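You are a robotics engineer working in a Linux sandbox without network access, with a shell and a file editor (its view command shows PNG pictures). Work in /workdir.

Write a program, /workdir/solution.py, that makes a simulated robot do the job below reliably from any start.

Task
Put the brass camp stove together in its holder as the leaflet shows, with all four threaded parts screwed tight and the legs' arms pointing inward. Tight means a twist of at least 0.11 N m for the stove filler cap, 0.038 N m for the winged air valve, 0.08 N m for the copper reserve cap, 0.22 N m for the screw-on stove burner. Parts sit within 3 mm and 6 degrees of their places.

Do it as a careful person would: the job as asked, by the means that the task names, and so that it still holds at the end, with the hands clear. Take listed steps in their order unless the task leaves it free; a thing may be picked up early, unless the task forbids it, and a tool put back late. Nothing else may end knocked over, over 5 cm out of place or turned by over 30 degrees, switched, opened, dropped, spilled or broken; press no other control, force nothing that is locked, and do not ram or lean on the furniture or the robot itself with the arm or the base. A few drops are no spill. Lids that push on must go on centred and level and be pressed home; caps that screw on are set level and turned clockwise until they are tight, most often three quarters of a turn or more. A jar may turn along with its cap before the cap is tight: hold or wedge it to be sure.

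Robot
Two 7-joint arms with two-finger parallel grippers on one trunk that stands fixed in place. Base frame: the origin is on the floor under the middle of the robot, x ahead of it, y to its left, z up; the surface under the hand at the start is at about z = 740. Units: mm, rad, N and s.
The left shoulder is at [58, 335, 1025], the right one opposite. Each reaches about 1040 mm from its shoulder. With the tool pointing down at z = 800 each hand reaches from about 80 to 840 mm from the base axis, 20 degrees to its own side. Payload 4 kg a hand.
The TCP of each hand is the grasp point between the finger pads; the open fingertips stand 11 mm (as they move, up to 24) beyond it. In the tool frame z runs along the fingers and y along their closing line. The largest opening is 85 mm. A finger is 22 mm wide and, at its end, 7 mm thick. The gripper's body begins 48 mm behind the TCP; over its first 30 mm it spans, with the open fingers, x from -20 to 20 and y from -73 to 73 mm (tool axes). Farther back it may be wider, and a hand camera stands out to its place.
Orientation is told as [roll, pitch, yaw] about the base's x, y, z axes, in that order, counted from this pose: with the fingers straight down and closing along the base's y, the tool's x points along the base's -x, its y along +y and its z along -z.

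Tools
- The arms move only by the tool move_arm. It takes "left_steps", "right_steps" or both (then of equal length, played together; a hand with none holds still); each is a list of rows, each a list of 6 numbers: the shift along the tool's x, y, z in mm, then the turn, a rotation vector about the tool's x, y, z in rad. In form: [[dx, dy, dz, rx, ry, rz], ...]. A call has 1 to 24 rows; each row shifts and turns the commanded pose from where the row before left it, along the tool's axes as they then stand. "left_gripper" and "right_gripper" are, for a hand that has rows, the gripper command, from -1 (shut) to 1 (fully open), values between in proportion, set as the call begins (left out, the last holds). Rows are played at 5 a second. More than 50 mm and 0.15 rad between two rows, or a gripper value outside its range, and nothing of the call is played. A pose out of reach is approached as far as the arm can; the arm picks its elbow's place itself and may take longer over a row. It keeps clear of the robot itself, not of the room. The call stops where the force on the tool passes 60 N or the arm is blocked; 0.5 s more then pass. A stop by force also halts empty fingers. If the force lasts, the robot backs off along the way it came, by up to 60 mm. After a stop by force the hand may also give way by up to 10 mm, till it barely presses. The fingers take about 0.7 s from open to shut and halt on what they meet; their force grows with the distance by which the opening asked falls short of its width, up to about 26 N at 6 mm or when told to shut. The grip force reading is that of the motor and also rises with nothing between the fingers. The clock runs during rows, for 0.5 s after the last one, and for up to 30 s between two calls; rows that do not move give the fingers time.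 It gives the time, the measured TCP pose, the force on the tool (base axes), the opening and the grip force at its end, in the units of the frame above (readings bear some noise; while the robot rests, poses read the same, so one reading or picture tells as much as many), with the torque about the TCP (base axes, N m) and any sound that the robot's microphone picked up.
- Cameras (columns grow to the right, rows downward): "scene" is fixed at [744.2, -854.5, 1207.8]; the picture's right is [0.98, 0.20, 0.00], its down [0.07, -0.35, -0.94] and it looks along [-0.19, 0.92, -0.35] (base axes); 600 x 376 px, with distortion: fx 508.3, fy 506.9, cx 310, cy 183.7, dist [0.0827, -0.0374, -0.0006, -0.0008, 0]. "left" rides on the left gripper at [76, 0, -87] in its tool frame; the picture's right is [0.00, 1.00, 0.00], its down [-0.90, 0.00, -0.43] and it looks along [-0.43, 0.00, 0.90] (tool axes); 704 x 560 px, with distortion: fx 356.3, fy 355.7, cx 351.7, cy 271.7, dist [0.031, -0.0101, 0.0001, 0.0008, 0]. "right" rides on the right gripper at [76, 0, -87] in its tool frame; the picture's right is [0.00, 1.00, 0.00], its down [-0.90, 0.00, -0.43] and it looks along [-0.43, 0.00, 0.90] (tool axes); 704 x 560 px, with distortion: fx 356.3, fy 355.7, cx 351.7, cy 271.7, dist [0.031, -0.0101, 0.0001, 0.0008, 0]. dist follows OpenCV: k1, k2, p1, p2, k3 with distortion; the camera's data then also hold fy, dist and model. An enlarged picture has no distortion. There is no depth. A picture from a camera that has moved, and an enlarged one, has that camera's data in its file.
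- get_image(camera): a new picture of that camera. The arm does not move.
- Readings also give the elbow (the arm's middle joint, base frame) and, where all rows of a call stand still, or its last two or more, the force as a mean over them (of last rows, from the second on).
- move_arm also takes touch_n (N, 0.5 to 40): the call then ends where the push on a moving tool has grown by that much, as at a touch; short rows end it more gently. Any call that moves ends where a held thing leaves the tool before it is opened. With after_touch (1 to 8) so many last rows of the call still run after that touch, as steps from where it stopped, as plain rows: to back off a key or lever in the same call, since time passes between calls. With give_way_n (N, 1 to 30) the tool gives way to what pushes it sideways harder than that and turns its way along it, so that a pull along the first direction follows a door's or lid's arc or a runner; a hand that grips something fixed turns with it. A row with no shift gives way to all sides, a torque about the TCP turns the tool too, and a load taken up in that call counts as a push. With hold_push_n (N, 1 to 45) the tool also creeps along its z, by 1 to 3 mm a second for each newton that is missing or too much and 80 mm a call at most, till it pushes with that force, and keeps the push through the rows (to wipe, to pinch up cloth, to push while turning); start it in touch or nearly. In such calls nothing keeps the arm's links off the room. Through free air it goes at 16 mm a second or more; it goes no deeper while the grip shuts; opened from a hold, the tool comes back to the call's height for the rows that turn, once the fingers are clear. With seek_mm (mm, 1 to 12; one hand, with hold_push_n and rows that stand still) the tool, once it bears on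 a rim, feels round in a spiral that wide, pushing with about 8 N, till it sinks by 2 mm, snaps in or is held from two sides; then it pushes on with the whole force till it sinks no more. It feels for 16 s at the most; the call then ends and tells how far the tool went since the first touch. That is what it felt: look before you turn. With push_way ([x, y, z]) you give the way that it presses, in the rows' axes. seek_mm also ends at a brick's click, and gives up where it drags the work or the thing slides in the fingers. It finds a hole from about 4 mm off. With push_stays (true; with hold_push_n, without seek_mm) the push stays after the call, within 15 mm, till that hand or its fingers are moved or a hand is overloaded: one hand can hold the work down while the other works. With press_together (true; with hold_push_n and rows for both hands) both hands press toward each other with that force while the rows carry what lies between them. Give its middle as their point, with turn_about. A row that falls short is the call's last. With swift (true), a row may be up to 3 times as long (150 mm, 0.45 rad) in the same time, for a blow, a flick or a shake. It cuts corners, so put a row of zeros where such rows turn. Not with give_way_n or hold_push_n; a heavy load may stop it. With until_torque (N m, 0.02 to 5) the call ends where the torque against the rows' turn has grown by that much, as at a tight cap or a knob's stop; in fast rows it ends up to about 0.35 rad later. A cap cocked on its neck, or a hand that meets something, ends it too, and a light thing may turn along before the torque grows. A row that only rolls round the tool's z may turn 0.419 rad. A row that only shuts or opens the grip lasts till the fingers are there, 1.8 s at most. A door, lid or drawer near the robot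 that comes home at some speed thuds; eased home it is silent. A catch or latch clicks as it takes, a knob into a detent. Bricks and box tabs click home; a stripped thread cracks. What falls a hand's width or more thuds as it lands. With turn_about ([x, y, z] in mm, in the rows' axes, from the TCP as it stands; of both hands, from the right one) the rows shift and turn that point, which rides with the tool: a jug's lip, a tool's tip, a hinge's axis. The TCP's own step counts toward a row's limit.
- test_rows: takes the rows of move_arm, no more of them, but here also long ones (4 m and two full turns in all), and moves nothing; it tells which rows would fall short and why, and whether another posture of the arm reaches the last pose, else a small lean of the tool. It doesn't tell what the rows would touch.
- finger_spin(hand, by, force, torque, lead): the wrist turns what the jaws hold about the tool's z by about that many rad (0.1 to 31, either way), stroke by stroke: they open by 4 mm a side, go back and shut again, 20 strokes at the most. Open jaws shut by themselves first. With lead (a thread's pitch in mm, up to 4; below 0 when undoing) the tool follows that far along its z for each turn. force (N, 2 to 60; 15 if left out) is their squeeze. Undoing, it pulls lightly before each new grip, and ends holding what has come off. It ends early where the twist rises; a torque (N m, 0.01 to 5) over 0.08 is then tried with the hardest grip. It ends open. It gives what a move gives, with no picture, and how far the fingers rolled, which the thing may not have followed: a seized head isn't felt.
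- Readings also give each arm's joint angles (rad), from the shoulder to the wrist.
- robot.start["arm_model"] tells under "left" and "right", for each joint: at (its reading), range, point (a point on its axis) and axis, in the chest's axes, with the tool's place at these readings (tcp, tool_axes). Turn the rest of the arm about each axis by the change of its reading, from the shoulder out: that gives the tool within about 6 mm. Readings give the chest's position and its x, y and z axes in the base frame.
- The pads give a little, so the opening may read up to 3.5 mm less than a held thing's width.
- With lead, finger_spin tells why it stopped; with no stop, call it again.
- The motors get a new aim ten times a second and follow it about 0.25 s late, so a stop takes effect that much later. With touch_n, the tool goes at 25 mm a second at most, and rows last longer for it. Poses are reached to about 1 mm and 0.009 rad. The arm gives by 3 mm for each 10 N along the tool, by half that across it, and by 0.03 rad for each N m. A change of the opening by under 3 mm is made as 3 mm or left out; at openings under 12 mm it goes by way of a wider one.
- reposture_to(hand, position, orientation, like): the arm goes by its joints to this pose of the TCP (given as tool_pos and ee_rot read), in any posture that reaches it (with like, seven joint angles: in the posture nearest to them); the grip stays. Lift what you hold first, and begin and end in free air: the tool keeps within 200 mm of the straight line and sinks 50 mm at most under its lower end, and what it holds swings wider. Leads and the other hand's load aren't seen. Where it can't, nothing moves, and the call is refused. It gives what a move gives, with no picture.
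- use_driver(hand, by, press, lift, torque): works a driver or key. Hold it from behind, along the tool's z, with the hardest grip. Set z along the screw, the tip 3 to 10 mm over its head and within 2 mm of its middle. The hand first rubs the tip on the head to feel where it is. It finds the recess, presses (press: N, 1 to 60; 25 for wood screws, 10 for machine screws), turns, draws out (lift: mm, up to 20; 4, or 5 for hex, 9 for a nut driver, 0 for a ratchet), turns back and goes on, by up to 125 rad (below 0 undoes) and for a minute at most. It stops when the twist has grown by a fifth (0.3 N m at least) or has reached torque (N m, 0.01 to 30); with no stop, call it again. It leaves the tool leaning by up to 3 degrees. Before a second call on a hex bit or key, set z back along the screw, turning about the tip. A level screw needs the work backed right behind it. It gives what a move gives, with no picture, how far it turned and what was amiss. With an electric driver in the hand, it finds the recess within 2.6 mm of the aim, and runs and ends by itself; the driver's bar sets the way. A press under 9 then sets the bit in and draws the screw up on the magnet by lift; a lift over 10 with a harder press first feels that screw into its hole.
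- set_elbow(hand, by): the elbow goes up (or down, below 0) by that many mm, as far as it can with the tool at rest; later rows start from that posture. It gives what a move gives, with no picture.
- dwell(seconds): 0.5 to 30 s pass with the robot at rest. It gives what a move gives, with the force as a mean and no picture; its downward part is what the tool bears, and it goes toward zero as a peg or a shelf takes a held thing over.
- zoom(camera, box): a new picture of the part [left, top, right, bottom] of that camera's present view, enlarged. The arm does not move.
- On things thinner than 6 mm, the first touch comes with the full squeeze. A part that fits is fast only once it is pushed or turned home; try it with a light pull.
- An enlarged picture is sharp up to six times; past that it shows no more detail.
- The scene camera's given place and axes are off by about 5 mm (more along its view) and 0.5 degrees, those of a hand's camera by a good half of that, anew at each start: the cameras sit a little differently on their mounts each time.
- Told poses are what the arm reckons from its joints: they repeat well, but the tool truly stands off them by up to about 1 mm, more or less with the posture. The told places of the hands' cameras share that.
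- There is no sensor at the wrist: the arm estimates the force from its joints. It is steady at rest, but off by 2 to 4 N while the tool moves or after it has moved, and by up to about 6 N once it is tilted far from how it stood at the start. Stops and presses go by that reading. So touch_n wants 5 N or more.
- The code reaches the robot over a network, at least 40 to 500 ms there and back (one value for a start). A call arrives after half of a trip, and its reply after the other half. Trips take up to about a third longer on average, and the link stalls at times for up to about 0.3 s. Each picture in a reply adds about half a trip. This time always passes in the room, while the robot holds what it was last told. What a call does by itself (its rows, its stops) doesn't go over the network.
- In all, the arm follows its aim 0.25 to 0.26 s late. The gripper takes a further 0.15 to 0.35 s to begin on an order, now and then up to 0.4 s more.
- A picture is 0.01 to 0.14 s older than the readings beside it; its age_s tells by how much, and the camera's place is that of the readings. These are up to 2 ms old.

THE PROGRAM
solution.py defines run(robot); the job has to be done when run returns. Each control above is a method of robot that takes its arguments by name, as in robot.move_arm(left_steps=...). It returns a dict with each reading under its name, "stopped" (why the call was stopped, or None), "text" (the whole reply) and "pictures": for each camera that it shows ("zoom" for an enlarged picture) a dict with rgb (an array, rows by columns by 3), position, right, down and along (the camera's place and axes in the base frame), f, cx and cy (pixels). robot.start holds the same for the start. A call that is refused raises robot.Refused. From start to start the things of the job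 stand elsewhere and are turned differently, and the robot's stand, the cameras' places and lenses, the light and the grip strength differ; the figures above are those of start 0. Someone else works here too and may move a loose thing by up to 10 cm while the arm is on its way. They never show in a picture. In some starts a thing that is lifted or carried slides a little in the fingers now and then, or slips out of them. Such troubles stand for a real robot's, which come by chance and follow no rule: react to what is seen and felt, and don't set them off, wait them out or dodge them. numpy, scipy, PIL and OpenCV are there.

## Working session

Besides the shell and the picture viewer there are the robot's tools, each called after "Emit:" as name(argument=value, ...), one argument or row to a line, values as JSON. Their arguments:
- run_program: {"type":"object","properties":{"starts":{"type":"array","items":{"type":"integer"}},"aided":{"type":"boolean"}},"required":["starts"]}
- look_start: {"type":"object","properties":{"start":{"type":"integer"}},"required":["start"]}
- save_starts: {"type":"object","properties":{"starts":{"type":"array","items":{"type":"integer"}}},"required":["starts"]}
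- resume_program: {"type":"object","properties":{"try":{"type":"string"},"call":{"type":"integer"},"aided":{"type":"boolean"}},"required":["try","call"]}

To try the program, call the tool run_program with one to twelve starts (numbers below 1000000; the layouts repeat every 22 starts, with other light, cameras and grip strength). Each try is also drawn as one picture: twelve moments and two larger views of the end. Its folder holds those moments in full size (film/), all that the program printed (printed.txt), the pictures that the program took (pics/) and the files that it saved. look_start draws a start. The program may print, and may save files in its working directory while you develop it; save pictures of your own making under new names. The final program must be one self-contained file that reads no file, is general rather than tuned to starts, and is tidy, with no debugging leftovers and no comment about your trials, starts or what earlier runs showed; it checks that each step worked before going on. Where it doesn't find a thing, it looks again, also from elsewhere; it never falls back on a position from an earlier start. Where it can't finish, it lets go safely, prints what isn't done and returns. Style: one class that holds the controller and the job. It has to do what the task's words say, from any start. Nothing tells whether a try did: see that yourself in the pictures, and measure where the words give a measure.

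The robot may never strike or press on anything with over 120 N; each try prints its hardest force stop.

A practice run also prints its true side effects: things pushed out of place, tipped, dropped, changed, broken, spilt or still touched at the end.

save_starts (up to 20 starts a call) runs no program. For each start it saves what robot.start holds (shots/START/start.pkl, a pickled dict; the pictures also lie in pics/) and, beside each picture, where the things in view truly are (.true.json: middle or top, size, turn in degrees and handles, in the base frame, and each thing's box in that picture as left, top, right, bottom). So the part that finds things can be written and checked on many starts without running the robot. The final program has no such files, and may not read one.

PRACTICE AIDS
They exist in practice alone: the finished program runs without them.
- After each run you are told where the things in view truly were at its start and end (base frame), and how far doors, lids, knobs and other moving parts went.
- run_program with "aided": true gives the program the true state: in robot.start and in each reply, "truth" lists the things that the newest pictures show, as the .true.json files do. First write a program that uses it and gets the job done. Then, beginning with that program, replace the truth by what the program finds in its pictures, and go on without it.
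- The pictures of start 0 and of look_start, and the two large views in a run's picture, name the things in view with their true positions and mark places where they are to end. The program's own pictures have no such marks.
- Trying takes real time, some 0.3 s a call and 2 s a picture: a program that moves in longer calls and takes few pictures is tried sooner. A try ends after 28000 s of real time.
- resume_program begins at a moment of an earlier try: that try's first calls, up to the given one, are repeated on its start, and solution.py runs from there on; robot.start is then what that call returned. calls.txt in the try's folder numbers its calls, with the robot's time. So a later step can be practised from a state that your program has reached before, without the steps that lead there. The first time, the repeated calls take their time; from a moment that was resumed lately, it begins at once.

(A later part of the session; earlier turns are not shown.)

```bash
cd /workdir; ls; wc -l src/*; cat src/00_head.py src/10_geometry.py src/20_things.py
```

```text
__pycache__
build.sh
dev
pics
runs
shots
solution.py
src
start0
   11 src/00_head.py
  209 src/10_geometry.py
  105 src/20_things.py
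  192 src/30_arm.py
  183 src/35_grasp.py
  441 src/40_vision.py
  595 src/50_job.py
 1736 total
"""Puts the brass camp stove together in the order of its leaflet."""

import itertools
from types import SimpleNamespace as Record

import cv2
import numpy as np
from scipy import optimize, spatial
from scipy.spatial.transform import Rotation

X, Y, Z = np.eye(3)


# ---------------------------------------------------------------- poses (4 x 4 matrices, mm)

def unit(v):
    v = np.asarray(v, float)
    return v / np.maximum(np.linalg.norm(v, axis=-1, keepdims=True), 1e-9)


def frame(at=(0, 0, 0), axes=None):
    pose = np.eye(4)
    pose[:3, 3] = at
    if axes is not None:
        pose[:3, :3] = axes
    return pose


def turned(axis, degrees):
    return frame(axes=Rotation.from_rotvec(np.multiply(axis, np.radians(degrees))).as_matrix())


def shifted(pose, by):
    return frame(by) @ pose


def apply(pose, points):
    return np.asarray(points, float) @ pose[:3, :3].T + pose[:3, 3]


def lattice(xs, ys, zs=(0,)):
    return np.array(list(itertools.product(xs, ys, zs)), float)


def spread(reach, step):
    return np.arange(-round(reach / step), round(reach / step) + 1) * step


def circle(count):
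    """So many level directions, evenly spaced."""
    at = np.linspace(0, 2 * np.pi, count, endpoint=False)
    return np.c_[np.cos(at), np.sin(at), 0 * at]


def angle(a, b):
    return float(np.degrees(np.arccos(np.clip(unit(a) @ unit(b), -1, 1))))


def heading(v):
    return float(np.degrees(np.arctan2(v[1], v[0])))


def turn_between(a, b):
    """Rotation vector, in the axes of pose a, that turns it into pose b."""
    return Rotation.from_matrix(a[:3, :3].T @ b[:3, :3]).as_rotvec()


def gap_between(a, b):
    return float(np.linalg.norm(a[:3, 3] - b[:3, 3]))


def between(a, b, count):
    """Evenly spaced poses that lead from a to b in so many steps."""
    poses = np.tile(np.eye(4), (count + 1, 1, 1))
    poses[:, :3, 3] = np.linspace(a[:3, 3], b[:3, 3], count + 1)
    poses[:, :3, :3] = a[:3, :3] @ Rotation.from_rotvec(np.linspace(0, turn_between(a, b), count + 1)).as_matrix()
    return poses


# ---------------------------------------------------------------- shapes made of tubes and prisms

def tube(radius, z0, z1, bore=0.0, at=(0, 0), soft=(0, 0), pose=np.eye(4)):
    """Round solid along z; soft holds the fillets of its lower and upper rim."""
    return Record(pose=pose @ frame((*at, 0)), radius=radius, bore=bore, z=(z0, z1), soft=soft, corners=None)


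def prism(corners, z0, z1, soft=0.0, pose=np.eye(4)):
    """Convex polygon, its corners anticlockwise, drawn out along z."""
    corners = np.array(corners, float)
    middle = corners.mean(0)
    corners = corners - middle
    run = np.roll(corners, -1, 0) - corners
    walls = unit(np.c_[run[:, 1], -run[:, 0]])
    return Record(pose=pose @ frame((*middle, 0)), radius=np.linalg.norm(corners, axis=1).max(), bore=0.0,
                  z=(z0, z1), soft=(soft, soft), corners=corners, walls=walls, reach=(walls * corners).sum(1))


def box(x, y, z, soft=0.0, pose=np.eye(4)):
    (x0, x1), (y0, y1) = sorted(x), sorted(y)
    return prism([(x0, y0), (x1, y0), (x1, y1), (x0, y1)], *z, soft, pose)


def hexagon(flats, z0, z1, first=0.0):
    at = np.radians(first + 60 * np.arange(6))
    return prism(np.c_[np.cos(at), np.sin(at)] * flats / np.sqrt(3), z0, z1)


def placed(solids, pose):
    return [Record(**{**vars(s), "pose": pose @ s.pose}) for s in solids]


def distance(solids, points):
    """Distance from each point to the nearest solid, below zero inside one."""
    least = np.full(points.shape[:-1], 1e3)
    for s in solids:
        p = (points - s.pose[:3, 3]) @ s.pose[:3, :3]
        if s.corners is None:
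            r = np.hypot(p[..., 0], p[..., 1])
            side = np.maximum(r - s.radius, s.bore - r) if s.bore else r - s.radius
        else:
            side = (p[..., :2] @ s.walls.T - s.reach).max(-1)
        end = np.maximum(s.z[0] - p[..., 2], p[..., 2] - s.z[1])
        least = np.minimum(least, np.where((side > 0) & (end > 0), np.hypot(side, end), np.maximum(side, end)))
    return least


def ray_span(s, p, d, radius):
    """Where the rays p + t d enter and leave the endless column over a solid's outline."""
    if s.corners is None:
        a = (d[:, :2] ** 2).sum(1) + 1e-12
        b = (p[:, :2] * d[:, :2]).sum(1) / a
        root = b * b - ((p[:, :2] ** 2).sum(1) - radius ** 2) / a
        half = np.sqrt(np.maximum(root, 0))
        return np.where(root > 0, -b - half, 1e9), np.where(root > 0, -b + half, 1e9)
    rate = d[:, :2] @ s.walls.T + 1e-12
    t = (s.reach - p[:, :2] @ s.walls.T) / rate
    return np.where(rate < 0, t, -1e9).max(1), np.where(rate > 0, t, 1e9).min(1)


def hidden(solids, points, eye):
    """Tells for each point whether a solid lies between it and the eye."""
    out = np.zeros(len(points), bool)
    length = np.linalg.norm(eye - points, axis=1)
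    rays = (eye - points) / length[:, None]
    for s in solids:
        p, d = (points - s.pose[:3, 3]) @ s.pose[:3, :3], rays @ s.pose[:3, :3]
        t0, t1 = ((z - p[:, 2]) / (d[:, 2] + 1e-12) for z in s.z)
        enter, leave = ray_span(s, p, d, s.radius)
        enter = np.maximum(np.maximum(enter, np.minimum(t0, t1)), 0)
        leave = np.minimum(np.minimum(leave, np.maximum(t0, t1)), length)
        hit = leave > enter
        if s.bore:
            into, out_of = ray_span(s, p, d, s.bore)
            hit &= (enter < into) | (leave > out_of)
        out |= hit
    return out


def solid_edges(s, spacing, most):
    """Rows of point, normals of the two faces and fillet along the edges of one solid."""
    rows = []
    ends = list(zip(s.z, (-Z, Z), s.soft))
    if s.corners is None:
        for radius, way in ((s.radius, 1), (s.bore, -1)):
            if radius:
                for out in circle(max(10, int(2 * np.pi * radius / spacing))):
                    rows += [(*(out * radius + z * Z), *(out * way), *up, soft * (way > 0)) for z, up, soft in ends]
    else:
        def along(a, b):
            count = int(np.clip(np.linalg.norm(np.subtract(b, a)) / spacing, 2, most))
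            return np.linspace(a, b, 2 * count + 1)[1::2]
        for i, (corner, wall) in enumerate(zip(s.corners, s.walls)):
            rows += [(*corner, z[0], *wall, 0, *s.walls[i - 1], 0, s.soft[0]) for z in along(s.z[:1], s.z[1:])]
            for p in along(corner, s.corners[(i + 1) % len(s.corners)]):
                rows += [(*p, z, *wall, 0, *up, soft) for z, up, soft in ends]
    rows = np.array(rows)
    axes = s.pose[:3, :3].T
    return np.c_[apply(s.pose, rows[:, :3]), rows[:, 3:6] @ axes, rows[:, 6:9] @ axes, rows[:, 9]]


def shape(solids, spacing=2.0, plain=(), most=99):
    """A thing's solids with the edges that a camera can see; plain solids give no edges.

    Points lie on the edges at this spacing, but no more than most on a straight one.
    """
    every = [*solids, *plain]
    edges = np.vstack([solid_edges(s, spacing, most) for s in solids])
    p, a, b = edges[:, :3], edges[:, 3:6], edges[:, 6:9]
    free = np.minimum(distance(every, p + .3 * a - .1 * b), distance(every, p + .3 * b - .1 * a)) > 0
    flanks = [(*apply(s.pose, z * Z), *s.pose[:3, 2], s.radius) for s in solids if s.corners is None
              for z in np.arange(s.z[0] + s.soft[0] + .6, s.z[1] - s.soft[1] - .3,
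                                 max(spacing * .7, (s.z[1] - s.z[0]) / most / 3))]
    filling = np.random.default_rng(0).uniform(p.min(0), p.max(0), (9000, 3))
    return Record(solids=every, edges=edges[free], flanks=np.reshape(flanks, (-1, 7)), points=p, middle=p.mean(0),
                  core=filling[distance(every, filling) < 0][:40])


def outline(thing, pose, eye):
    """Points on the edges that show from the eye, and the direction across each edge."""
    eye = (eye - pose[:3, 3]) @ pose[:3, :3]
    p, a, b, soft = np.split(thing.edges, [3, 6, 9], axis=1)
    sight = unit(eye - p)
    front_a, front_b = (a * sight).sum(1), (b * sight).sum(1)
    across = unit(np.cross(np.cross(a, b), sight))
    across *= np.sign((across * (a + b)).sum(1, keepdims=True) + 1e-9)
    border = front_a * front_b < 0
    keep = border | ((np.minimum(front_a, front_b) > .08) & (soft[:, 0] < .6))
    clear = p + .25 * (a + b)
    p = np.where(border[:, None], p + soft * (across - a - b), p)
    found = [(p[keep], across[keep], clear[keep])]
    centre, axis, radius = np.split(thing.flanks, [3, 6], axis=1)
    away = eye - centre - ((eye - centre) * axis).sum(1, keepdims=True) * axis
    share = radius / np.maximum(np.linalg.norm(away, axis=1, keepdims=True), 1e-6)
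    keep = (share[:, 0] < .8) & (np.abs((unit(eye - centre) * axis).sum(1)) < .985)
    for side in (1, -1):
        out = unit(away) * share + side * np.cross(axis, unit(away)) * np.sqrt(np.maximum(1 - share ** 2, 0))
        found.append(((centre + radius * out)[keep], out[keep], (centre + (radius + .25) * out)[keep]))
    p, across, clear = (np.vstack(column) for column in zip(*found))
    seen = ~hidden(thing.solids, clear, eye)
    return apply(pose, p[seen]), across[seen] @ pose[:3, :3].T


# ---------------------------------------------------------------- the stove kit

TABLE = 740.0
BODY_FOOT = TABLE + 9
SOCKETS = [turned(Z, at) @ frame((71, 0, 0)) for at in (90, 210, 330)]
FILLER_NECK, RESERVE_STUD = (0, -45), (-39, 22.5)
PUMP = turned(Z, 30) @ frame((0, 0, 45)) @ turned(Y, 90)
ANY_ROLL = range(0, 360, 15)

BODY = shape(
    [tube(64.1, 10, 66, soft=(2, 8)), hexagon(16.5, 66, 78.2, 30), tube(5.9, 78.2, 94, soft=(0, 1.2)),
     tube(8.4, 66, 76.9, at=FILLER_NECK, soft=(0, 1.2)), tube(5.9, 66, 77.3, at=RESERVE_STUD, soft=(0, 1.2))]
    + [box(x, y, (0, 58.3), pose=socket) for socket in SOCKETS for x, y in (
        ((-6.5, 6.5), (3.85, 6.5)), ((-6.5, 6.5), (-6.5, -3.85)),
        ((3.85, 6.5), (-3.85, 3.85)), ((-6.5, -3.85), (-3.85, 3.85)))],
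    plain=[tube(9, 62, 93, pose=PUMP)] + [box((-6, 15), (-15, 15), (0, 11), pose=socket) for socket in SOCKETS])
HOLDER = shape(
    [box(x, y, (-9, 10.5)) for x, y in (((-85.5, 96.6), (-78.7, -68.4)), ((-85.5, 96.6), (81.9, 92.2)),
                                        ((-85.5, -75.2), (-68.4, 81.9)), ((86.3, 96.6), (-68.4, 81.9)))],
    6, plain=[box((-76, 87), (-69, 82), (-9, 0))])
BODY_IN_HOLDER = Record(**{**vars(shape(BODY.solids[:17] + HOLDER.solids[:4], 4)), "core": BODY.core})
RACK = shape([box((-80, 80), (-165, 165), (0, 12))], 5)
RACK_FITTINGS = shape([box((x - 16, x + 16), (-131, -99), (12, 32)) for x in (-50, 0, 50)], 3,
                      plain=[box((x - 4, x + 4), (30, 150), (12, 22)) for x in (-30, 30)])
LEG_BLOCKS = [frame((x, -115, 12)) @ turned(Z, 90) for x in (-50, 0, 50)]
BOARD = shape([box((-75, 75), (-135, 135), (0, 12))], 4)
BOARD_FITTINGS = shape([tube(5.7, 12, 23, at=(-33, 85))], 1.5)
LEAFLET_FACE = frame((0, -96, 0)) @ turned(X, -27)
LEAFLET = shape([box((-210, 210), (0, 1), (0, 299), pose=LEAFLET_FACE)], 12,
                plain=[prism([(-93, 0), (96, 0), (41, 262)], -208, 208, pose=frame(axes=np.c_[Y, Z, X]))])


def hold(width, band, at=(0, 0), rolls=(0,), cover=5):
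    """A place for the pads: they close on a line along the part's axis, over the heights in band."""
    return Record(width=width, band=band, cover=cover, tilts=range(-120, 121, 5), grips=None,
                  frames=[frame((*at, sum(band) / 2)) @ turned(Z, roll) for roll in rolls])


def end_hold(height):
    """The pads on the two ends of a round part that lies on its side."""
    return Record(width=height, band=(-3, 3), cover=4, tilts=[0], grips=None,
                  frames=[frame((0, 0, height / 2)) @ turned(X, side) for side in (90, -90)])


def cap(radius, height, bore, bevel, extra=()):
    return shape([tube(radius, 0, height - .9, bore, soft=(.5, .8)), tube(radius - bevel, height - 3, height), *extra],
                 1.2)


def kind(name, thing, colour, holds, seats, mouth, rests, rolls=ANY_ROLL, looks=(0,), drop=0.0, thread=None,
         stands=True, spare=None):
    """One sort of part.

    seats: where it ends, in the body's frame; mouth: the height at which it first meets its seat;
    rests: the (tilt, roll) in which it can lie on a flat top; rolls: turns about its axis that leave it
    the same for the job; looks: turns about its axis that look different; drop: how far it may slide
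    home by itself; thread: its pitch, how far it runs down after it is set on and the twist that is tight;
    stands: whether it can be stood on the table; spare: holds that only serve to lay it elsewhere.
    """
    thing.middle = np.array([0, 0, thing.points[:, 2].max() / 2])
    return Record(name=name, shape=thing, colour=colour, holds=holds, seats=seats, mouth=mouth, rests=rests,
                  rolls=list(rolls), looks=looks, drop=drop, thread=thread, stands=stands,
                  spare=[end_hold(2 * thing.middle[2])] if spare is None else spare,
                  size=np.linalg.norm(thing.points - thing.middle, axis=1).max())


def thread(pitch, run, tight):
    return Record(pitch=pitch, run=run, tight=tight)


CAP_RESTS = [(0, 0), (90, 0), (180, 0)]
FILLER = kind("filler cap", cap(12.6, 14, 8.8, .95, [tube(2.95, 14, 21.8, soft=(0, .8))]), "brass",
              [hold(25.4, (1, 13))], [frame((*FILLER_NECK, 68))], 77, [(0, 0), (90, 0), (141, 0)],
              thread=thread(1.2, 3.6, .11))
RESERVE = kind("reserve cap", cap(11.3, 18, 6.8, .95), "copper",
               [hold(22.6, (1, 16.5))], [frame((*RESERVE_STUD, 66.2))], 77.3, CAP_RESTS,
               thread=thread(1.0, 3.4, .08))
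VALVE = kind("air valve", shape([tube(6.4, 0, 9.8, 3), box((-12.3, 12.3), (-2.1, 2.1), (8.8, 20.5), 1.7)], .9), "brass",
             [hold(24.6, (11, 20), rolls=(90,), cover=4)], [frame((*FILLER_NECK, 82.2))], 89.8, [(114, 90), (0, 0)],
             rolls=(0, 180), looks=(0, 45, 90, 135), thread=thread(1.0, 3.2, .038),
             spare=[hold(12.8, (0, 8.5), rolls=(90,), cover=4)])
CUP = kind("spirit cup", shape([tube(24, 0, 3.3, 6.7, soft=(2.4, 0)), tube(24, 3.3, 12.4, 22.5)], 1.6), "brass",
           [hold(48, (2.5, 12))], [frame((0, 0, 78.2))], 94, CAP_RESTS, drop=6)
BURNER = kind("burner", shape([hexagon(17.7, 0, 14.2), tube(18.9, 30.6, 35, soft=(1, 0)), tube(18.9, 35, 46, 16.3),
                               tube(6, 35, 54, soft=(0, 1.6))], 1.5, plain=[tube(7, 14.2, 30.6)]), "brass",
              [hold(37.8, (31.5, 46), cover=7)], [frame((0, 0, 81))], 94, [(71, 0), (0, 0), (149, 0)],
              looks=(0, 30), thread=thread(1.2, 7.5, .22))
INNER = kind("inner flame cap", cap(10.2, 17.8, 6.6, .85), "steel",
             [hold(20, (0, 16.5), cover=4)], [frame((0, 0, 120.8))], 136, CAP_RESTS, drop=6)
OUTER = kind("outer flame cap", cap(14.75, 23.6, 11.4, .75), "black",
             [hold(30, (0, 22.5))], [frame((0, 0, 120.8))], 139, CAP_RESTS, drop=4)
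WINDSHIELD = kind("windshield", shape([tube(29, 0, 70, 27.5)], 2.5), "steel",
                  [hold(58, (30, 70), cover=10)], [frame((0, 0, 66.2))], 145, [(0, 0), (15, 0), (90, 0)])
LEG = kind("leg", shape([box((-3.45, 3.45), (-3.45, 3.45), (0, 30), .5), tube(3.25, 30, 133, soft=(0, 1)),
                         tube(1.6, 133, 137), box((0, 31.7), (-2.5, 2.5), (119, 125.1), .5)], .9, most=10), "steel",
           [hold(6.5, (100, 134), rolls=(0, 180), cover=15), hold(6.5, (70, 105), rolls=(90, 270), cover=18)],
           [socket @ frame((0, 0, 34.3)) @ turned(Z, 180) for socket in SOCKETS], 58.3, [(0, 0), (90, 90), (90, -90)],
           rolls=(0,), looks=range(0, 360, 30), stands=False, spare=[])
RING = kind("pot ring", shape([tube(63.3, 0, 4, 37)] + [box((38.5, 62.1), (-2.5, 2.5), (4, 12.7), .5, turned(Z, at))
                                                        for at in range(0, 360, 60)], 3), "black",
            [hold(28, (0, 4), at=(0, 49.3), rolls=(0, 180), cover=3.5)], [frame((0, 0, 159.4))], 171.5, [(0, 0)],
            rolls=range(0, 360, 60), looks=(0, 15, 30, 45), stands=False, spare=[])
ORDER = [FILLER, RESERVE, VALVE, CUP, BURNER, INNER, OUTER, WINDSHIELD, LEG, LEG, LEG, RING]
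```

```bash
cd /workdir; cat src/30_arm.py
```

```text
# ---------------------------------------------------------------- the arms and hands

SIDES = {"left": 1, "right": -1}
CAMERAS = (*SIDES, "scene")
UPPER_ARM, FOREARM, WRIST_TO_TCP = 420.8, 314.3, 309.5
POINTING_DOWN = frame(axes=np.diag([-1.0, 1, -1]))
CAMERA = frame((76, 0, -87), np.array([[0, -.9026, -.4305], [1, 0, 0], [0, -.4305, .9026]]))
FULL_OPENING = 85.3
ELBOW_SWING = .3
PAD_LENGTH = 37.5


def shoulder(hand):
    return np.array([60, 330 * SIDES[hand], 1024.7])


def attitude(yaw, pitch=0.0, at=(0, 0, 0)):
    return frame(at) @ turned(Z, yaw) @ turned(Y, pitch) @ POINTING_DOWN


def fingertip(opening):
    """How far the fingertips stand beyond the TCP; the fingers swing on links."""
    return -32.6 + np.sqrt(57.15 ** 2 - (opening / 2 - 5.1) ** 2)


def zyz(axes):
    return (np.arctan2(axes[..., 1, 2], axes[..., 0, 2]), np.arccos(np.clip(axes[..., 2, 2], -1, 1)),
            np.arctan2(axes[..., 2, 1], -axes[..., 2, 0]))


def posture(hand, poses, swing=ELBOW_SWING):
    """The arm for a stack of tool poses, with its elbow up and swung outward."""
    side, root = SIDES[hand], shoulder(hand)
    wrist = poses[:, :3, 3] - WRIST_TO_TCP * poses[:, :3, 2]
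    span = np.linalg.norm(wrist - root, axis=1, keepdims=True)
    out = unit(wrist - root)
    up = unit(Z - out * out[:, 2:])
    up = up * np.cos(swing) + np.cross(up, out) * side * np.sin(swing)
    bend = np.clip((UPPER_ARM ** 2 + span ** 2 - FOREARM ** 2) / (2 * UPPER_ARM * span), -1, 1)
    upper = bend * out + np.sqrt(1 - bend ** 2) * up
    elbow = root + UPPER_ARM * upper
    lower, hinge = unit(wrist - elbow), np.cross(up, out)
    forearm = np.stack([np.cross(hinge, lower), hinge, lower], -1)
    a1, a2, a3 = zyz(np.stack([np.cross(hinge, upper), hinge, upper], -1))
    a4 = np.arccos(np.clip((upper * lower).sum(1), -1, 1))
    a5, a6, a7 = zyz(forearm.transpose(0, 2, 1) @ poses[:, :3, :3] * [-1, -1, 1])
    span = span[:, 0]
    slack = np.min([(731 - span) / 100, (span - 270) / 100, 2.9 - abs(a5), a6 - .2, 1.97 - a6, 2.92 - abs(a7),
                    (wrist[:, 0] - 150) / 100, (wrist[:, 1] * side + 220) / 100], axis=0)
    return Record(joints=np.c_[-side * a1, a2, side * a3, a4, side * a5, a6, side * a7], slack=slack,
                  span_room=(731 - span) / 100, wrist=wrist, elbow=elbow, forearm=forearm, wrist_angles=np.c_[a5, a6, a7])


def sweep(hand, start, goal, by_joints):
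    """Tool poses from start to goal; by_joints, the wrist turns the way its joints' ranges allow."""
    ends = posture(hand, np.array([start, goal]))
    turn = np.linalg.norm(np.diff(ends.wrist_angles, axis=0) if by_joints else turn_between(start, goal))
    poses = between(start, goal, int(max(gap_between(start, goal) / 22, turn / .065)) + 1)
    if by_joints:
        wrists = np.zeros_like(poses)
        wrists[:, :3, 3] = np.linspace(*ends.wrist, len(poses))
        bends = Rotation.from_euler("ZYZ", np.linspace(*ends.wrist_angles, len(poses))).as_matrix()
        poses[:, :3, :3] = posture(hand, wrists).forearm @ bends * [-1, -1, 1]
    return poses


def hand_solids(opening):
    """What of the hand can hide things from a camera, in the tool frame."""
    half, tip = opening / 2, fingertip(opening)
    solids = [box((-16, 16), (-40, 40), (-100, -51)), tube(45, -330, -100)]
    for side in (1, -1):
        links = [(half + 1, tip - 37), (6, -81), (62, -90), (half + 33, tip - 46), (half + 14, tip - 37)]
        solids += [box((-11.4, 11.4), (side * (half + .3), side * (half + 7.5)), (tip - PAD_LENGTH, tip + .6)),
                   box((-8, 8), (side * (half + 6), side * (half + 14)), (tip - PAD_LENGTH, tip - 5)),
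                   prism(links, -20, 20, pose=frame(axes=np.c_[side * Y, Z, side * X]))]
    return solids


def hand_balls(opening):
    """Rows of centre and radius that fill the hand and wrist, in the tool frame."""
    half, tip = opening / 2, fingertip(opening)

    def grid(xs, ys, zs, radius):
        return [(x, y, z, radius) for x in xs for y in ys for z in zs]

    balls = grid([0], [0], range(-135, -330, -30), 50) + grid([0], (-20, 0, 20), (-75, -100), 25)
    balls += grid((55, 82), [0], [-102], 25) + grid([-42], (-10, 10), (-92, -110), 22)
    balls += grid([60], (-34, -12, 12, 34), [-153], 27)
    for side in (1, -1):
        balls += grid(np.linspace(-11, 11, 5), side * (half + np.array([0, 7])), tip - np.array([0, 4, 9, 15]), 0)
        balls += grid((-7.5, 0, 7.5), [side * (half + 3.5)], tip - np.arange(19, 38, 5), 3.5)
        balls += grid((-4, 4), [side * (half + 9.5)], tip - np.arange(10, 38, 6), 4)
        for a, b in (((half + 9, tip - 45), (13, -81)), ((half + 25, tip - 50), (60, -82))):
            balls += [(x, side * y, z, 10) for x in (-11, 0, 11) for y, z in np.linspace(a, b, 5)]
    return np.array(balls)


def clearance(hand, poses, balls, solids, limit=25.0):
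    """For each tool pose, the least room between the arm with its balls and the table or the solids."""
    arm = posture(hand, poses)
    forearm = arm.wrist[:, None] + np.linspace(.12, 1, 8)[:, None] * (arm.elbow - arm.wrist)[:, None]
    centres = np.concatenate([balls[:, :3] @ poses[:, :3, :3].transpose(0, 2, 1) + poses[:, None, :3, 3], forearm], 1)
    radii = np.r_[balls[:, 3], np.linspace(60, 95, 8)]
    room = np.minimum(centres[..., 2] - radii - TABLE, limit)
    low, high = centres.min(0) - radii[:, None] - limit, centres.max(0) + radii[:, None] + limit
    for s in solids:
        middle = apply(s.pose, Z * sum(s.z) / 2)
        extent = np.abs(s.pose[:3, 2]) * (s.z[1] - s.z[0]) / 2 + s.radius * np.linalg.norm(s.pose[:3, :2], axis=1)
        near = ((low < middle + extent) & (high > middle - extent)).all(1)
        if near.any():
            room[:, near] = np.minimum(room[:, near], distance([s], centres[:, near]) - radii[near])
    return room.min(1)


def load_balls(kind, in_hand):
    points = kind.shape.points[::max(1, len(kind.shape.points) // 120)]
    return np.c_[apply(in_hand, points), np.zeros(len(points))]


def parking(hand):
    return attitude(60 * SIDES[hand], 0, (320, 440 * SIDES[hand], 1100))


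def raised(hand, pose, height):
    """The pose lifted to this height and drawn back as far as the arm's reach demands."""
    pose = shifted(pose, Z * max(0, height - pose[2, 3]))
    out = pose[:3, 3] - WRIST_TO_TCP * pose[:3, 2] - shoulder(hand)
    over = np.linalg.norm(out[:2]) - np.sqrt(max(722 ** 2 - out[2] ** 2, 1))
    return shifted(pose, -unit(out * [1, 1, 0]) * max(over, 0))


def route(hand, start, goal, balls, solids):
    """Poses from start to goal that keep the arm in reach and clear of the solids, or None."""
    ends = np.array([start, goal])
    room = min(14, clearance(hand, ends, balls, solids).min() - .5)
    slack = min(0, posture(hand, ends).slack.min() - .05)
    if clearance(hand, ends[1:], balls, solids)[0] < 0:
        return None
    ways = [[start, goal]] + [[start, raised(hand, start, height), raised(hand, goal, height), goal]
                              for height in (860, 920, 990, 1070)]
    ways += [[*way[:2], attitude(yaw, 0, (470, 150 * SIDES[hand], 1070)), *way[2:]]
             for way in ways[2::2] for yaw in (0, 90, 180, 270)]
    for way, by_joints in itertools.product(ways, (False, True)):
        legs = [sweep(hand, a, b, by_joints and np.linalg.norm(turn_between(a, b)) > .3)
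                for a, b in zip(way, way[1:]) if not np.allclose(a, b)] or [ends]
        poses = np.concatenate(legs)
        arm = posture(hand, poses)
        if arm.slack.min() > slack and np.abs(np.diff(arm.wrist_angles, axis=0)).max() < .25 \
                and clearance(hand, poses, balls, solids).min() > room:
            return [pose for leg in legs for pose in (*leg[2:-1:2], leg[-1])]
    return None


def effort(hand, poses, start):
    """About how many seconds it takes to get to each pose."""
    turns = Rotation.from_matrix(start[:3, :3].T @ poses[:, :3, :3]).magnitude()
    winding = np.abs(posture(hand, poses).wrist_angles - posture(hand, start[None]).wrist_angles).max(1)
    return np.max([np.linalg.norm(poses[:, :3, 3] - start[:3, 3], axis=1) / 150, turns / .5, winding / .5], axis=0)


def standpoints(hand, point, backs, balls, solids, lowest):
    """Free tool poses that point at the point from these distances."""
    leans = [np.eye(4)] + [turned(Z, at) @ turned(Y, tilt) @ turned(Z, -at)
                           for tilt in (20, 40) for at in range(0, 360, 45)]
    poses = np.array([frame(point) @ lean @ attitude(yaw) @ frame((0, 0, -back))
                      for lean in leans for yaw in range(0, 360, 30) for back in backs])
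    poses = poses[(posture(hand, poses).slack > .15) & (poses[:, 2, 3] > lowest)]
    return poses[clearance(hand, poses, balls, solids) > 20] if len(poses) else poses


def pick_standpoints(hand, poses, start, points, solids, count, twist=0.0, axis=Z):
    """Some poses near each other that show the points from different sides, none of them square to the axis.

    With twist, the poses are also differently turned.
    """
    if not len(poses):
        return []
    eyes = (poses @ CAMERA)[:, :3, 3]
    sights = unit(eyes - points.mean(0))
    rays = np.repeat(eyes, len(points), 0)
    covered = hidden(solids, np.tile(points, (len(eyes), 1)), rays).reshape(len(eyes), -1).mean(1)
    cost = 30 * covered + 25 * np.maximum(.72 - sights[:, 2], 0) + np.linalg.norm(eyes - points.mean(0), axis=1) / 60
    cost += 25 * np.maximum(.5 - abs(sights @ axis), 0)
    sights = np.c_[sights, twist * poses[:, :3, 0]]
    apart, chosen = np.full(len(poses), .85 + twist), []
    for _ in range(count):
        best = np.argmin(cost + effort(hand, poses, chosen[-1] if chosen else start) - 16 * apart)
        chosen.append(poses[best])
        apart = np.minimum(apart, np.linalg.norm(sights - sights[best], axis=1))
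    return chosen
```

```bash
cd /workdir; cat src/35_grasp.py
```

```text
# ---------------------------------------------------------------- choosing grasps

BACK = frame((0, 0, -45))


def grips(kind, hold):
    """Tool poses in a part's frame that put the pads on this hold, their tilts and how poorly they hold."""
    tip, tools, tilts, costs = fingertip(hold.width), [], [], []
    offsets = lattice(spread(12, 3), [0], np.arange(-8.0, 32) - tip)
    line = np.outer(np.arange(*hold.band, .5) + .25 - np.mean(hold.band), Z)
    pads = lattice(spread(11, 2.2), np.array([-1, 1]) * (hold.width / 2 + 1.5), tip - np.arange(0, PAD_LENGTH, 2.5))
    room = np.vstack([pads, lattice(spread(18, 3), spread(30, 5), [-44])])
    for tilt in hold.tilts:
        lean = turned(Y, tilt) @ POINTING_DOWN
        x, _, z = (line @ lean[:3, :3] - offsets[:, None]).T
        inside = np.min([11 - abs(x), tip - z, z - tip + PAD_LENGTH], axis=0)
        cover, firm = (np.clip(inside / margin, 0, 1).sum(0) / 2 for margin in (1.5, 4))
        good = np.flatnonzero(cover >= hold.cover)
        good = good[distance(kind.shape.solids, apply(hold.frames[0] @ lean, room + offsets[good, None])).min(1) > .9]
        poor = 6 * hold.cover / firm[good] + abs(offsets[good, 0]) / 5 + (offsets[good, 2] + tip + 8) / 12
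        for at in hold.frames:
            tools += [at @ lean @ frame(offset) for offset in offsets[good]]
            tilts += [abs(tilt)] * len(good)
            costs += list(poor)
    return np.array(tools), np.array(tilts), np.array(costs)


def open_balls(width, gap):
    """The room that the fingers need to close on this width, from a gap at each side."""
    balls = hand_balls(width + 2 * gap)
    balls[:, 2] += fingertip(width) - fingertip(width + 2 * gap)
    balls[balls[:, 3] >= 10, 3] += 3
    return balls


def lean_costs(poses, tools, width, most):
    """For each grip on each pose of a part, the cost of the hand's lean; infinite if it meets the table."""
    up = poses[:, 2] @ tools
    lean = np.degrees(np.arccos(np.clip(-up[..., 2], -1, 1)))
    lowest = up[..., 3] + up[..., 2] * fingertip(width) - 11 * abs(up[..., 0]) - width / 2 * abs(up[..., 1])
    return np.where((lean < most) & (lowest > TABLE + .7), (lean / 28) ** 3 + 30 * abs(up[..., 1]), np.inf)


def standing_costs(hand, tools, rise, balls, solids, start):
    """What speaks against each tool pose, which is reached from behind and from above; infinite if it fails."""
    costs = np.full(len(tools), np.inf)
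    slack = np.min([posture(hand, poses).slack for poses in (tools, tools @ BACK, shifted(tools, Z * rise))], axis=0)
    index = np.flatnonzero(slack > .02)
    for poses, least in ((tools, .7), (tools @ BACK, 5), (shifted(tools, Z * rise), 2), (shifted(tools, Z * 4), 1.2)):
        if not len(index):
            return costs
        room = clearance(hand, poses[index], balls, solids, 5)
        index, room = index[room >= least], room[room >= least]
    if len(index):
        costs[index] = 14 / room + .4 / (slack[index] + .05) + effort(hand, tools[index], start) / 3
    return costs


def choose_grasp(hand, kind, pose, goal, solids, start, limit):
    """The best way for a hand to take a part to one of the goal's poses, if one costs less than the limit."""
    best = None
    if len(kind.rolls) > 6:
        pose = pose @ turned(Z, heading(-pose[2]))
    picks = np.array([pose @ turned(Z, roll) for roll in kind.rolls])
    for hold, (gap, penalty) in itertools.product(goal.holds, ((6, 0), (3, 4))):
        tools, tilts, costs = hold.grips = hold.grips or grips(kind, hold)
        costs = costs + penalty + goal.per_tilt * tilts
        balls = open_balls(hold.width, gap)
        take = lean_costs(picks, tools, hold.width, 62)
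        leave = lean_costs(goal.poses, tools, hold.width, goal.lean) + goal.costs
        bound = costs + take.min(1) + leave.min(1) + 9.5
        order = np.argsort(bound)
        for rows in np.array_split(order, np.cumsum(np.minimum(np.arange(1, len(order) / 8), 16)).astype(int)):
            if not len(rows) or bound[rows[0]] >= limit:
                break
            for table, other, poses, rise in ((take, leave, picks, 30), (leave, take, goal.poses, goal.rise)):
                table[rows] += np.where(table[rows] + (costs[rows] + other[rows].min(1))[:, None] < limit - 3, 0, np.inf)
                row, column = np.nonzero(np.isfinite(table[rows]))
                if len(row):
                    table[rows[row], column] += standing_costs(hand, poses[column] @ tools[rows[row]], rise, balls,
                                                               solids, start)
            for row in rows:
                if costs[row] + take[row].min() + leave[row].min() < limit:
                    limit = costs[row] + take[row].min() + leave[row].min()
                    best = Record(cost=limit, hand=hand, width=hold.width, gap=gap, goal=goal,
                                  tool=picks[take[row].argmin()] @ tools[row],
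                                  end=goal.poses[leave[row].argmin()] @ tools[row],
                                  place=goal.poses[leave[row].argmin()])
    return best


def seat_goal(kind, seat):
    """The poses in which a part may be let go on its seat."""
    lifts = [kind.thread.run] if kind.thread else np.unique(np.linspace(0, kind.drop, 4))
    rolls = ANY_ROLL if kind.thread else kind.rolls
    return Record(poses=np.array([seat @ frame((0, 0, lift)) @ turned(Z, roll) for lift in lifts for roll in rolls]),
                  costs=np.repeat(lifts, len(rolls)) / 2, rise=kind.mouth - kind.seats[0][2, 3] + 10 - lifts[0],
                  holds=kind.holds, lean=95, per_tilt=1.0, final=True)


def resting(kind, spot, way, rest):
    """The pose of a part that rests on a spot and points this way."""
    turn = turned(Z, way) @ turned(Y, rest[0]) @ turned(Z, rest[1]) @ frame(-kind.shape.middle)
    return shifted(turn, spot - Z * apply(turn, kind.shape.points)[:, 2].min())


def stand_goal(kind, spots, cost):
    """The poses in which a part may be stood up on the way, for a better grasp."""
    ways = range(0, 360, 20)
    return Record(poses=np.array([resting(kind, spot, way, (0, 0)) for spot in spots for way in ways]),
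                  costs=cost + np.repeat(np.arange(len(spots)), len(ways)) / 2, rise=25,
                  holds=kind.holds, lean=62, per_tilt=0.0, final=False)


def lay_goal(kind, place):
    """The poses in which a part may be laid down on the way, from where it can be stood up."""
    return Record(poses=np.array([place @ turned(Z, roll) for roll in kind.rolls]), costs=0, rise=25,
                  holds=kind.holds + kind.spare, lean=62, per_tilt=0.0, final=False)


def free_spots(kind, body, marks, solids, count=5):
    """Flat places among the marks on the table that have room round them and are well in reach."""
    spots = ground(solids, body[:3, 3] + lattice(spread(360, 12), spread(360, 12)))
    spots = spots[(beyond(marks, spots) < -12) & (distance(solids, spots + Z * 10) > 8)]
    rim = circle(15)
    edge = ground(solids, (spots[:, None] + (kind.size + 3) * rim).reshape(-1, 3))[:, 2].reshape(len(spots), -1)
    spots = spots[(edge == spots[:, 2:]).all(1)]
    room = np.array([(distance(solids, spots[:, None] + (kind.size + out) * rim + Z * (10 + out / 3)) > 7).mean(1)
                     for out in (-kind.size / 2, 4, 16, 30, 50, 80, 120)])
    above = np.array([attitude(0, 0, spot + Z * 70) for spot in spots])
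    reach = np.max([np.minimum(posture(hand, above).slack, .6) for hand in SIDES], axis=0)
    scores = 2 * room.sum(0) + 6 * reach - np.linalg.norm(spots - body[:3, 3], axis=1) / 200
    return spots[peaks(scores * (room[:2].min(0) == 1) * (reach > .1), spots, 60, count)]


def plan_move(kind, pose, seat, spots, solids, starts, detour):
    """The next move of a part: onto its seat, else stood up on a spot, else laid down there.

    starts holds each hand's tool pose and the cost of using that hand; detour is the cost of a further move.
    """
    def best_of(origin, goals):
        best = None
        for (goal, limit), (hand, (start, extra)) in itertools.product(goals, starts.items()):
            found = choose_grasp(hand, kind, origin, goal, solids, start, min(limit, best.cost if best else limit) - extra)
            if found:
                best, found.cost = found, found.cost + extra
        return best

    final, standing = seat_goal(kind, seat), kind.stands and len(spots) > 0
    goals = [(final, 34), *([(stand_goal(kind, spots, detour), 200)] if standing else []), (final, 200)]
    best = best_of(pose, goals)
    lying_rest = min(kind.rests, key=lambda rest: abs(rest[0] - 90))
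    for spot, way in itertools.product(spots[:3] if standing else [], (180, 130, 230)):
        limit = (best.cost if best else 250) - detour - 20
        if limit < 45:
            break
        place = resting(kind, spot, way, lying_rest)
        onward = best_of(place, [(goal, min(most, limit)) for goal, most in goals[1:]])
        laying = onward and best_of(pose, [(lay_goal(kind, place), limit + 20 - onward.cost)])
        if laying:
            return laying
    return best


def twisting_centre(hand, kind, pose, run, solids):
    """The lowest place of the upright tool on a screwed part at which it can turn all round down the run."""
    hold = kind.holds[0]
    for depth in np.arange(hold.band[0], hold.band[1] - hold.cover):
        centre = pose[:3, 3] + Z * (depth + fingertip(hold.width))
        tools = np.array([attitude(yaw, 0, centre - Z * run) for yaw in ANY_ROLL])
        if clearance(hand, tools, open_balls(hold.width, 5), solids).min() > 2:
            return centre
    raise RuntimeError(f"no room to turn the {kind.name}")


def grounded(kind, pose, solids):
    """The pose of a part, set exactly on the top that it seems to rest on."""
    points = apply(pose, kind.shape.points)
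    above = (points - ground(solids, points))[:, 2]
    above = above[above > -4].min(initial=9)
    return shifted(pose, -Z * above * (abs(above) < 2.5))
```

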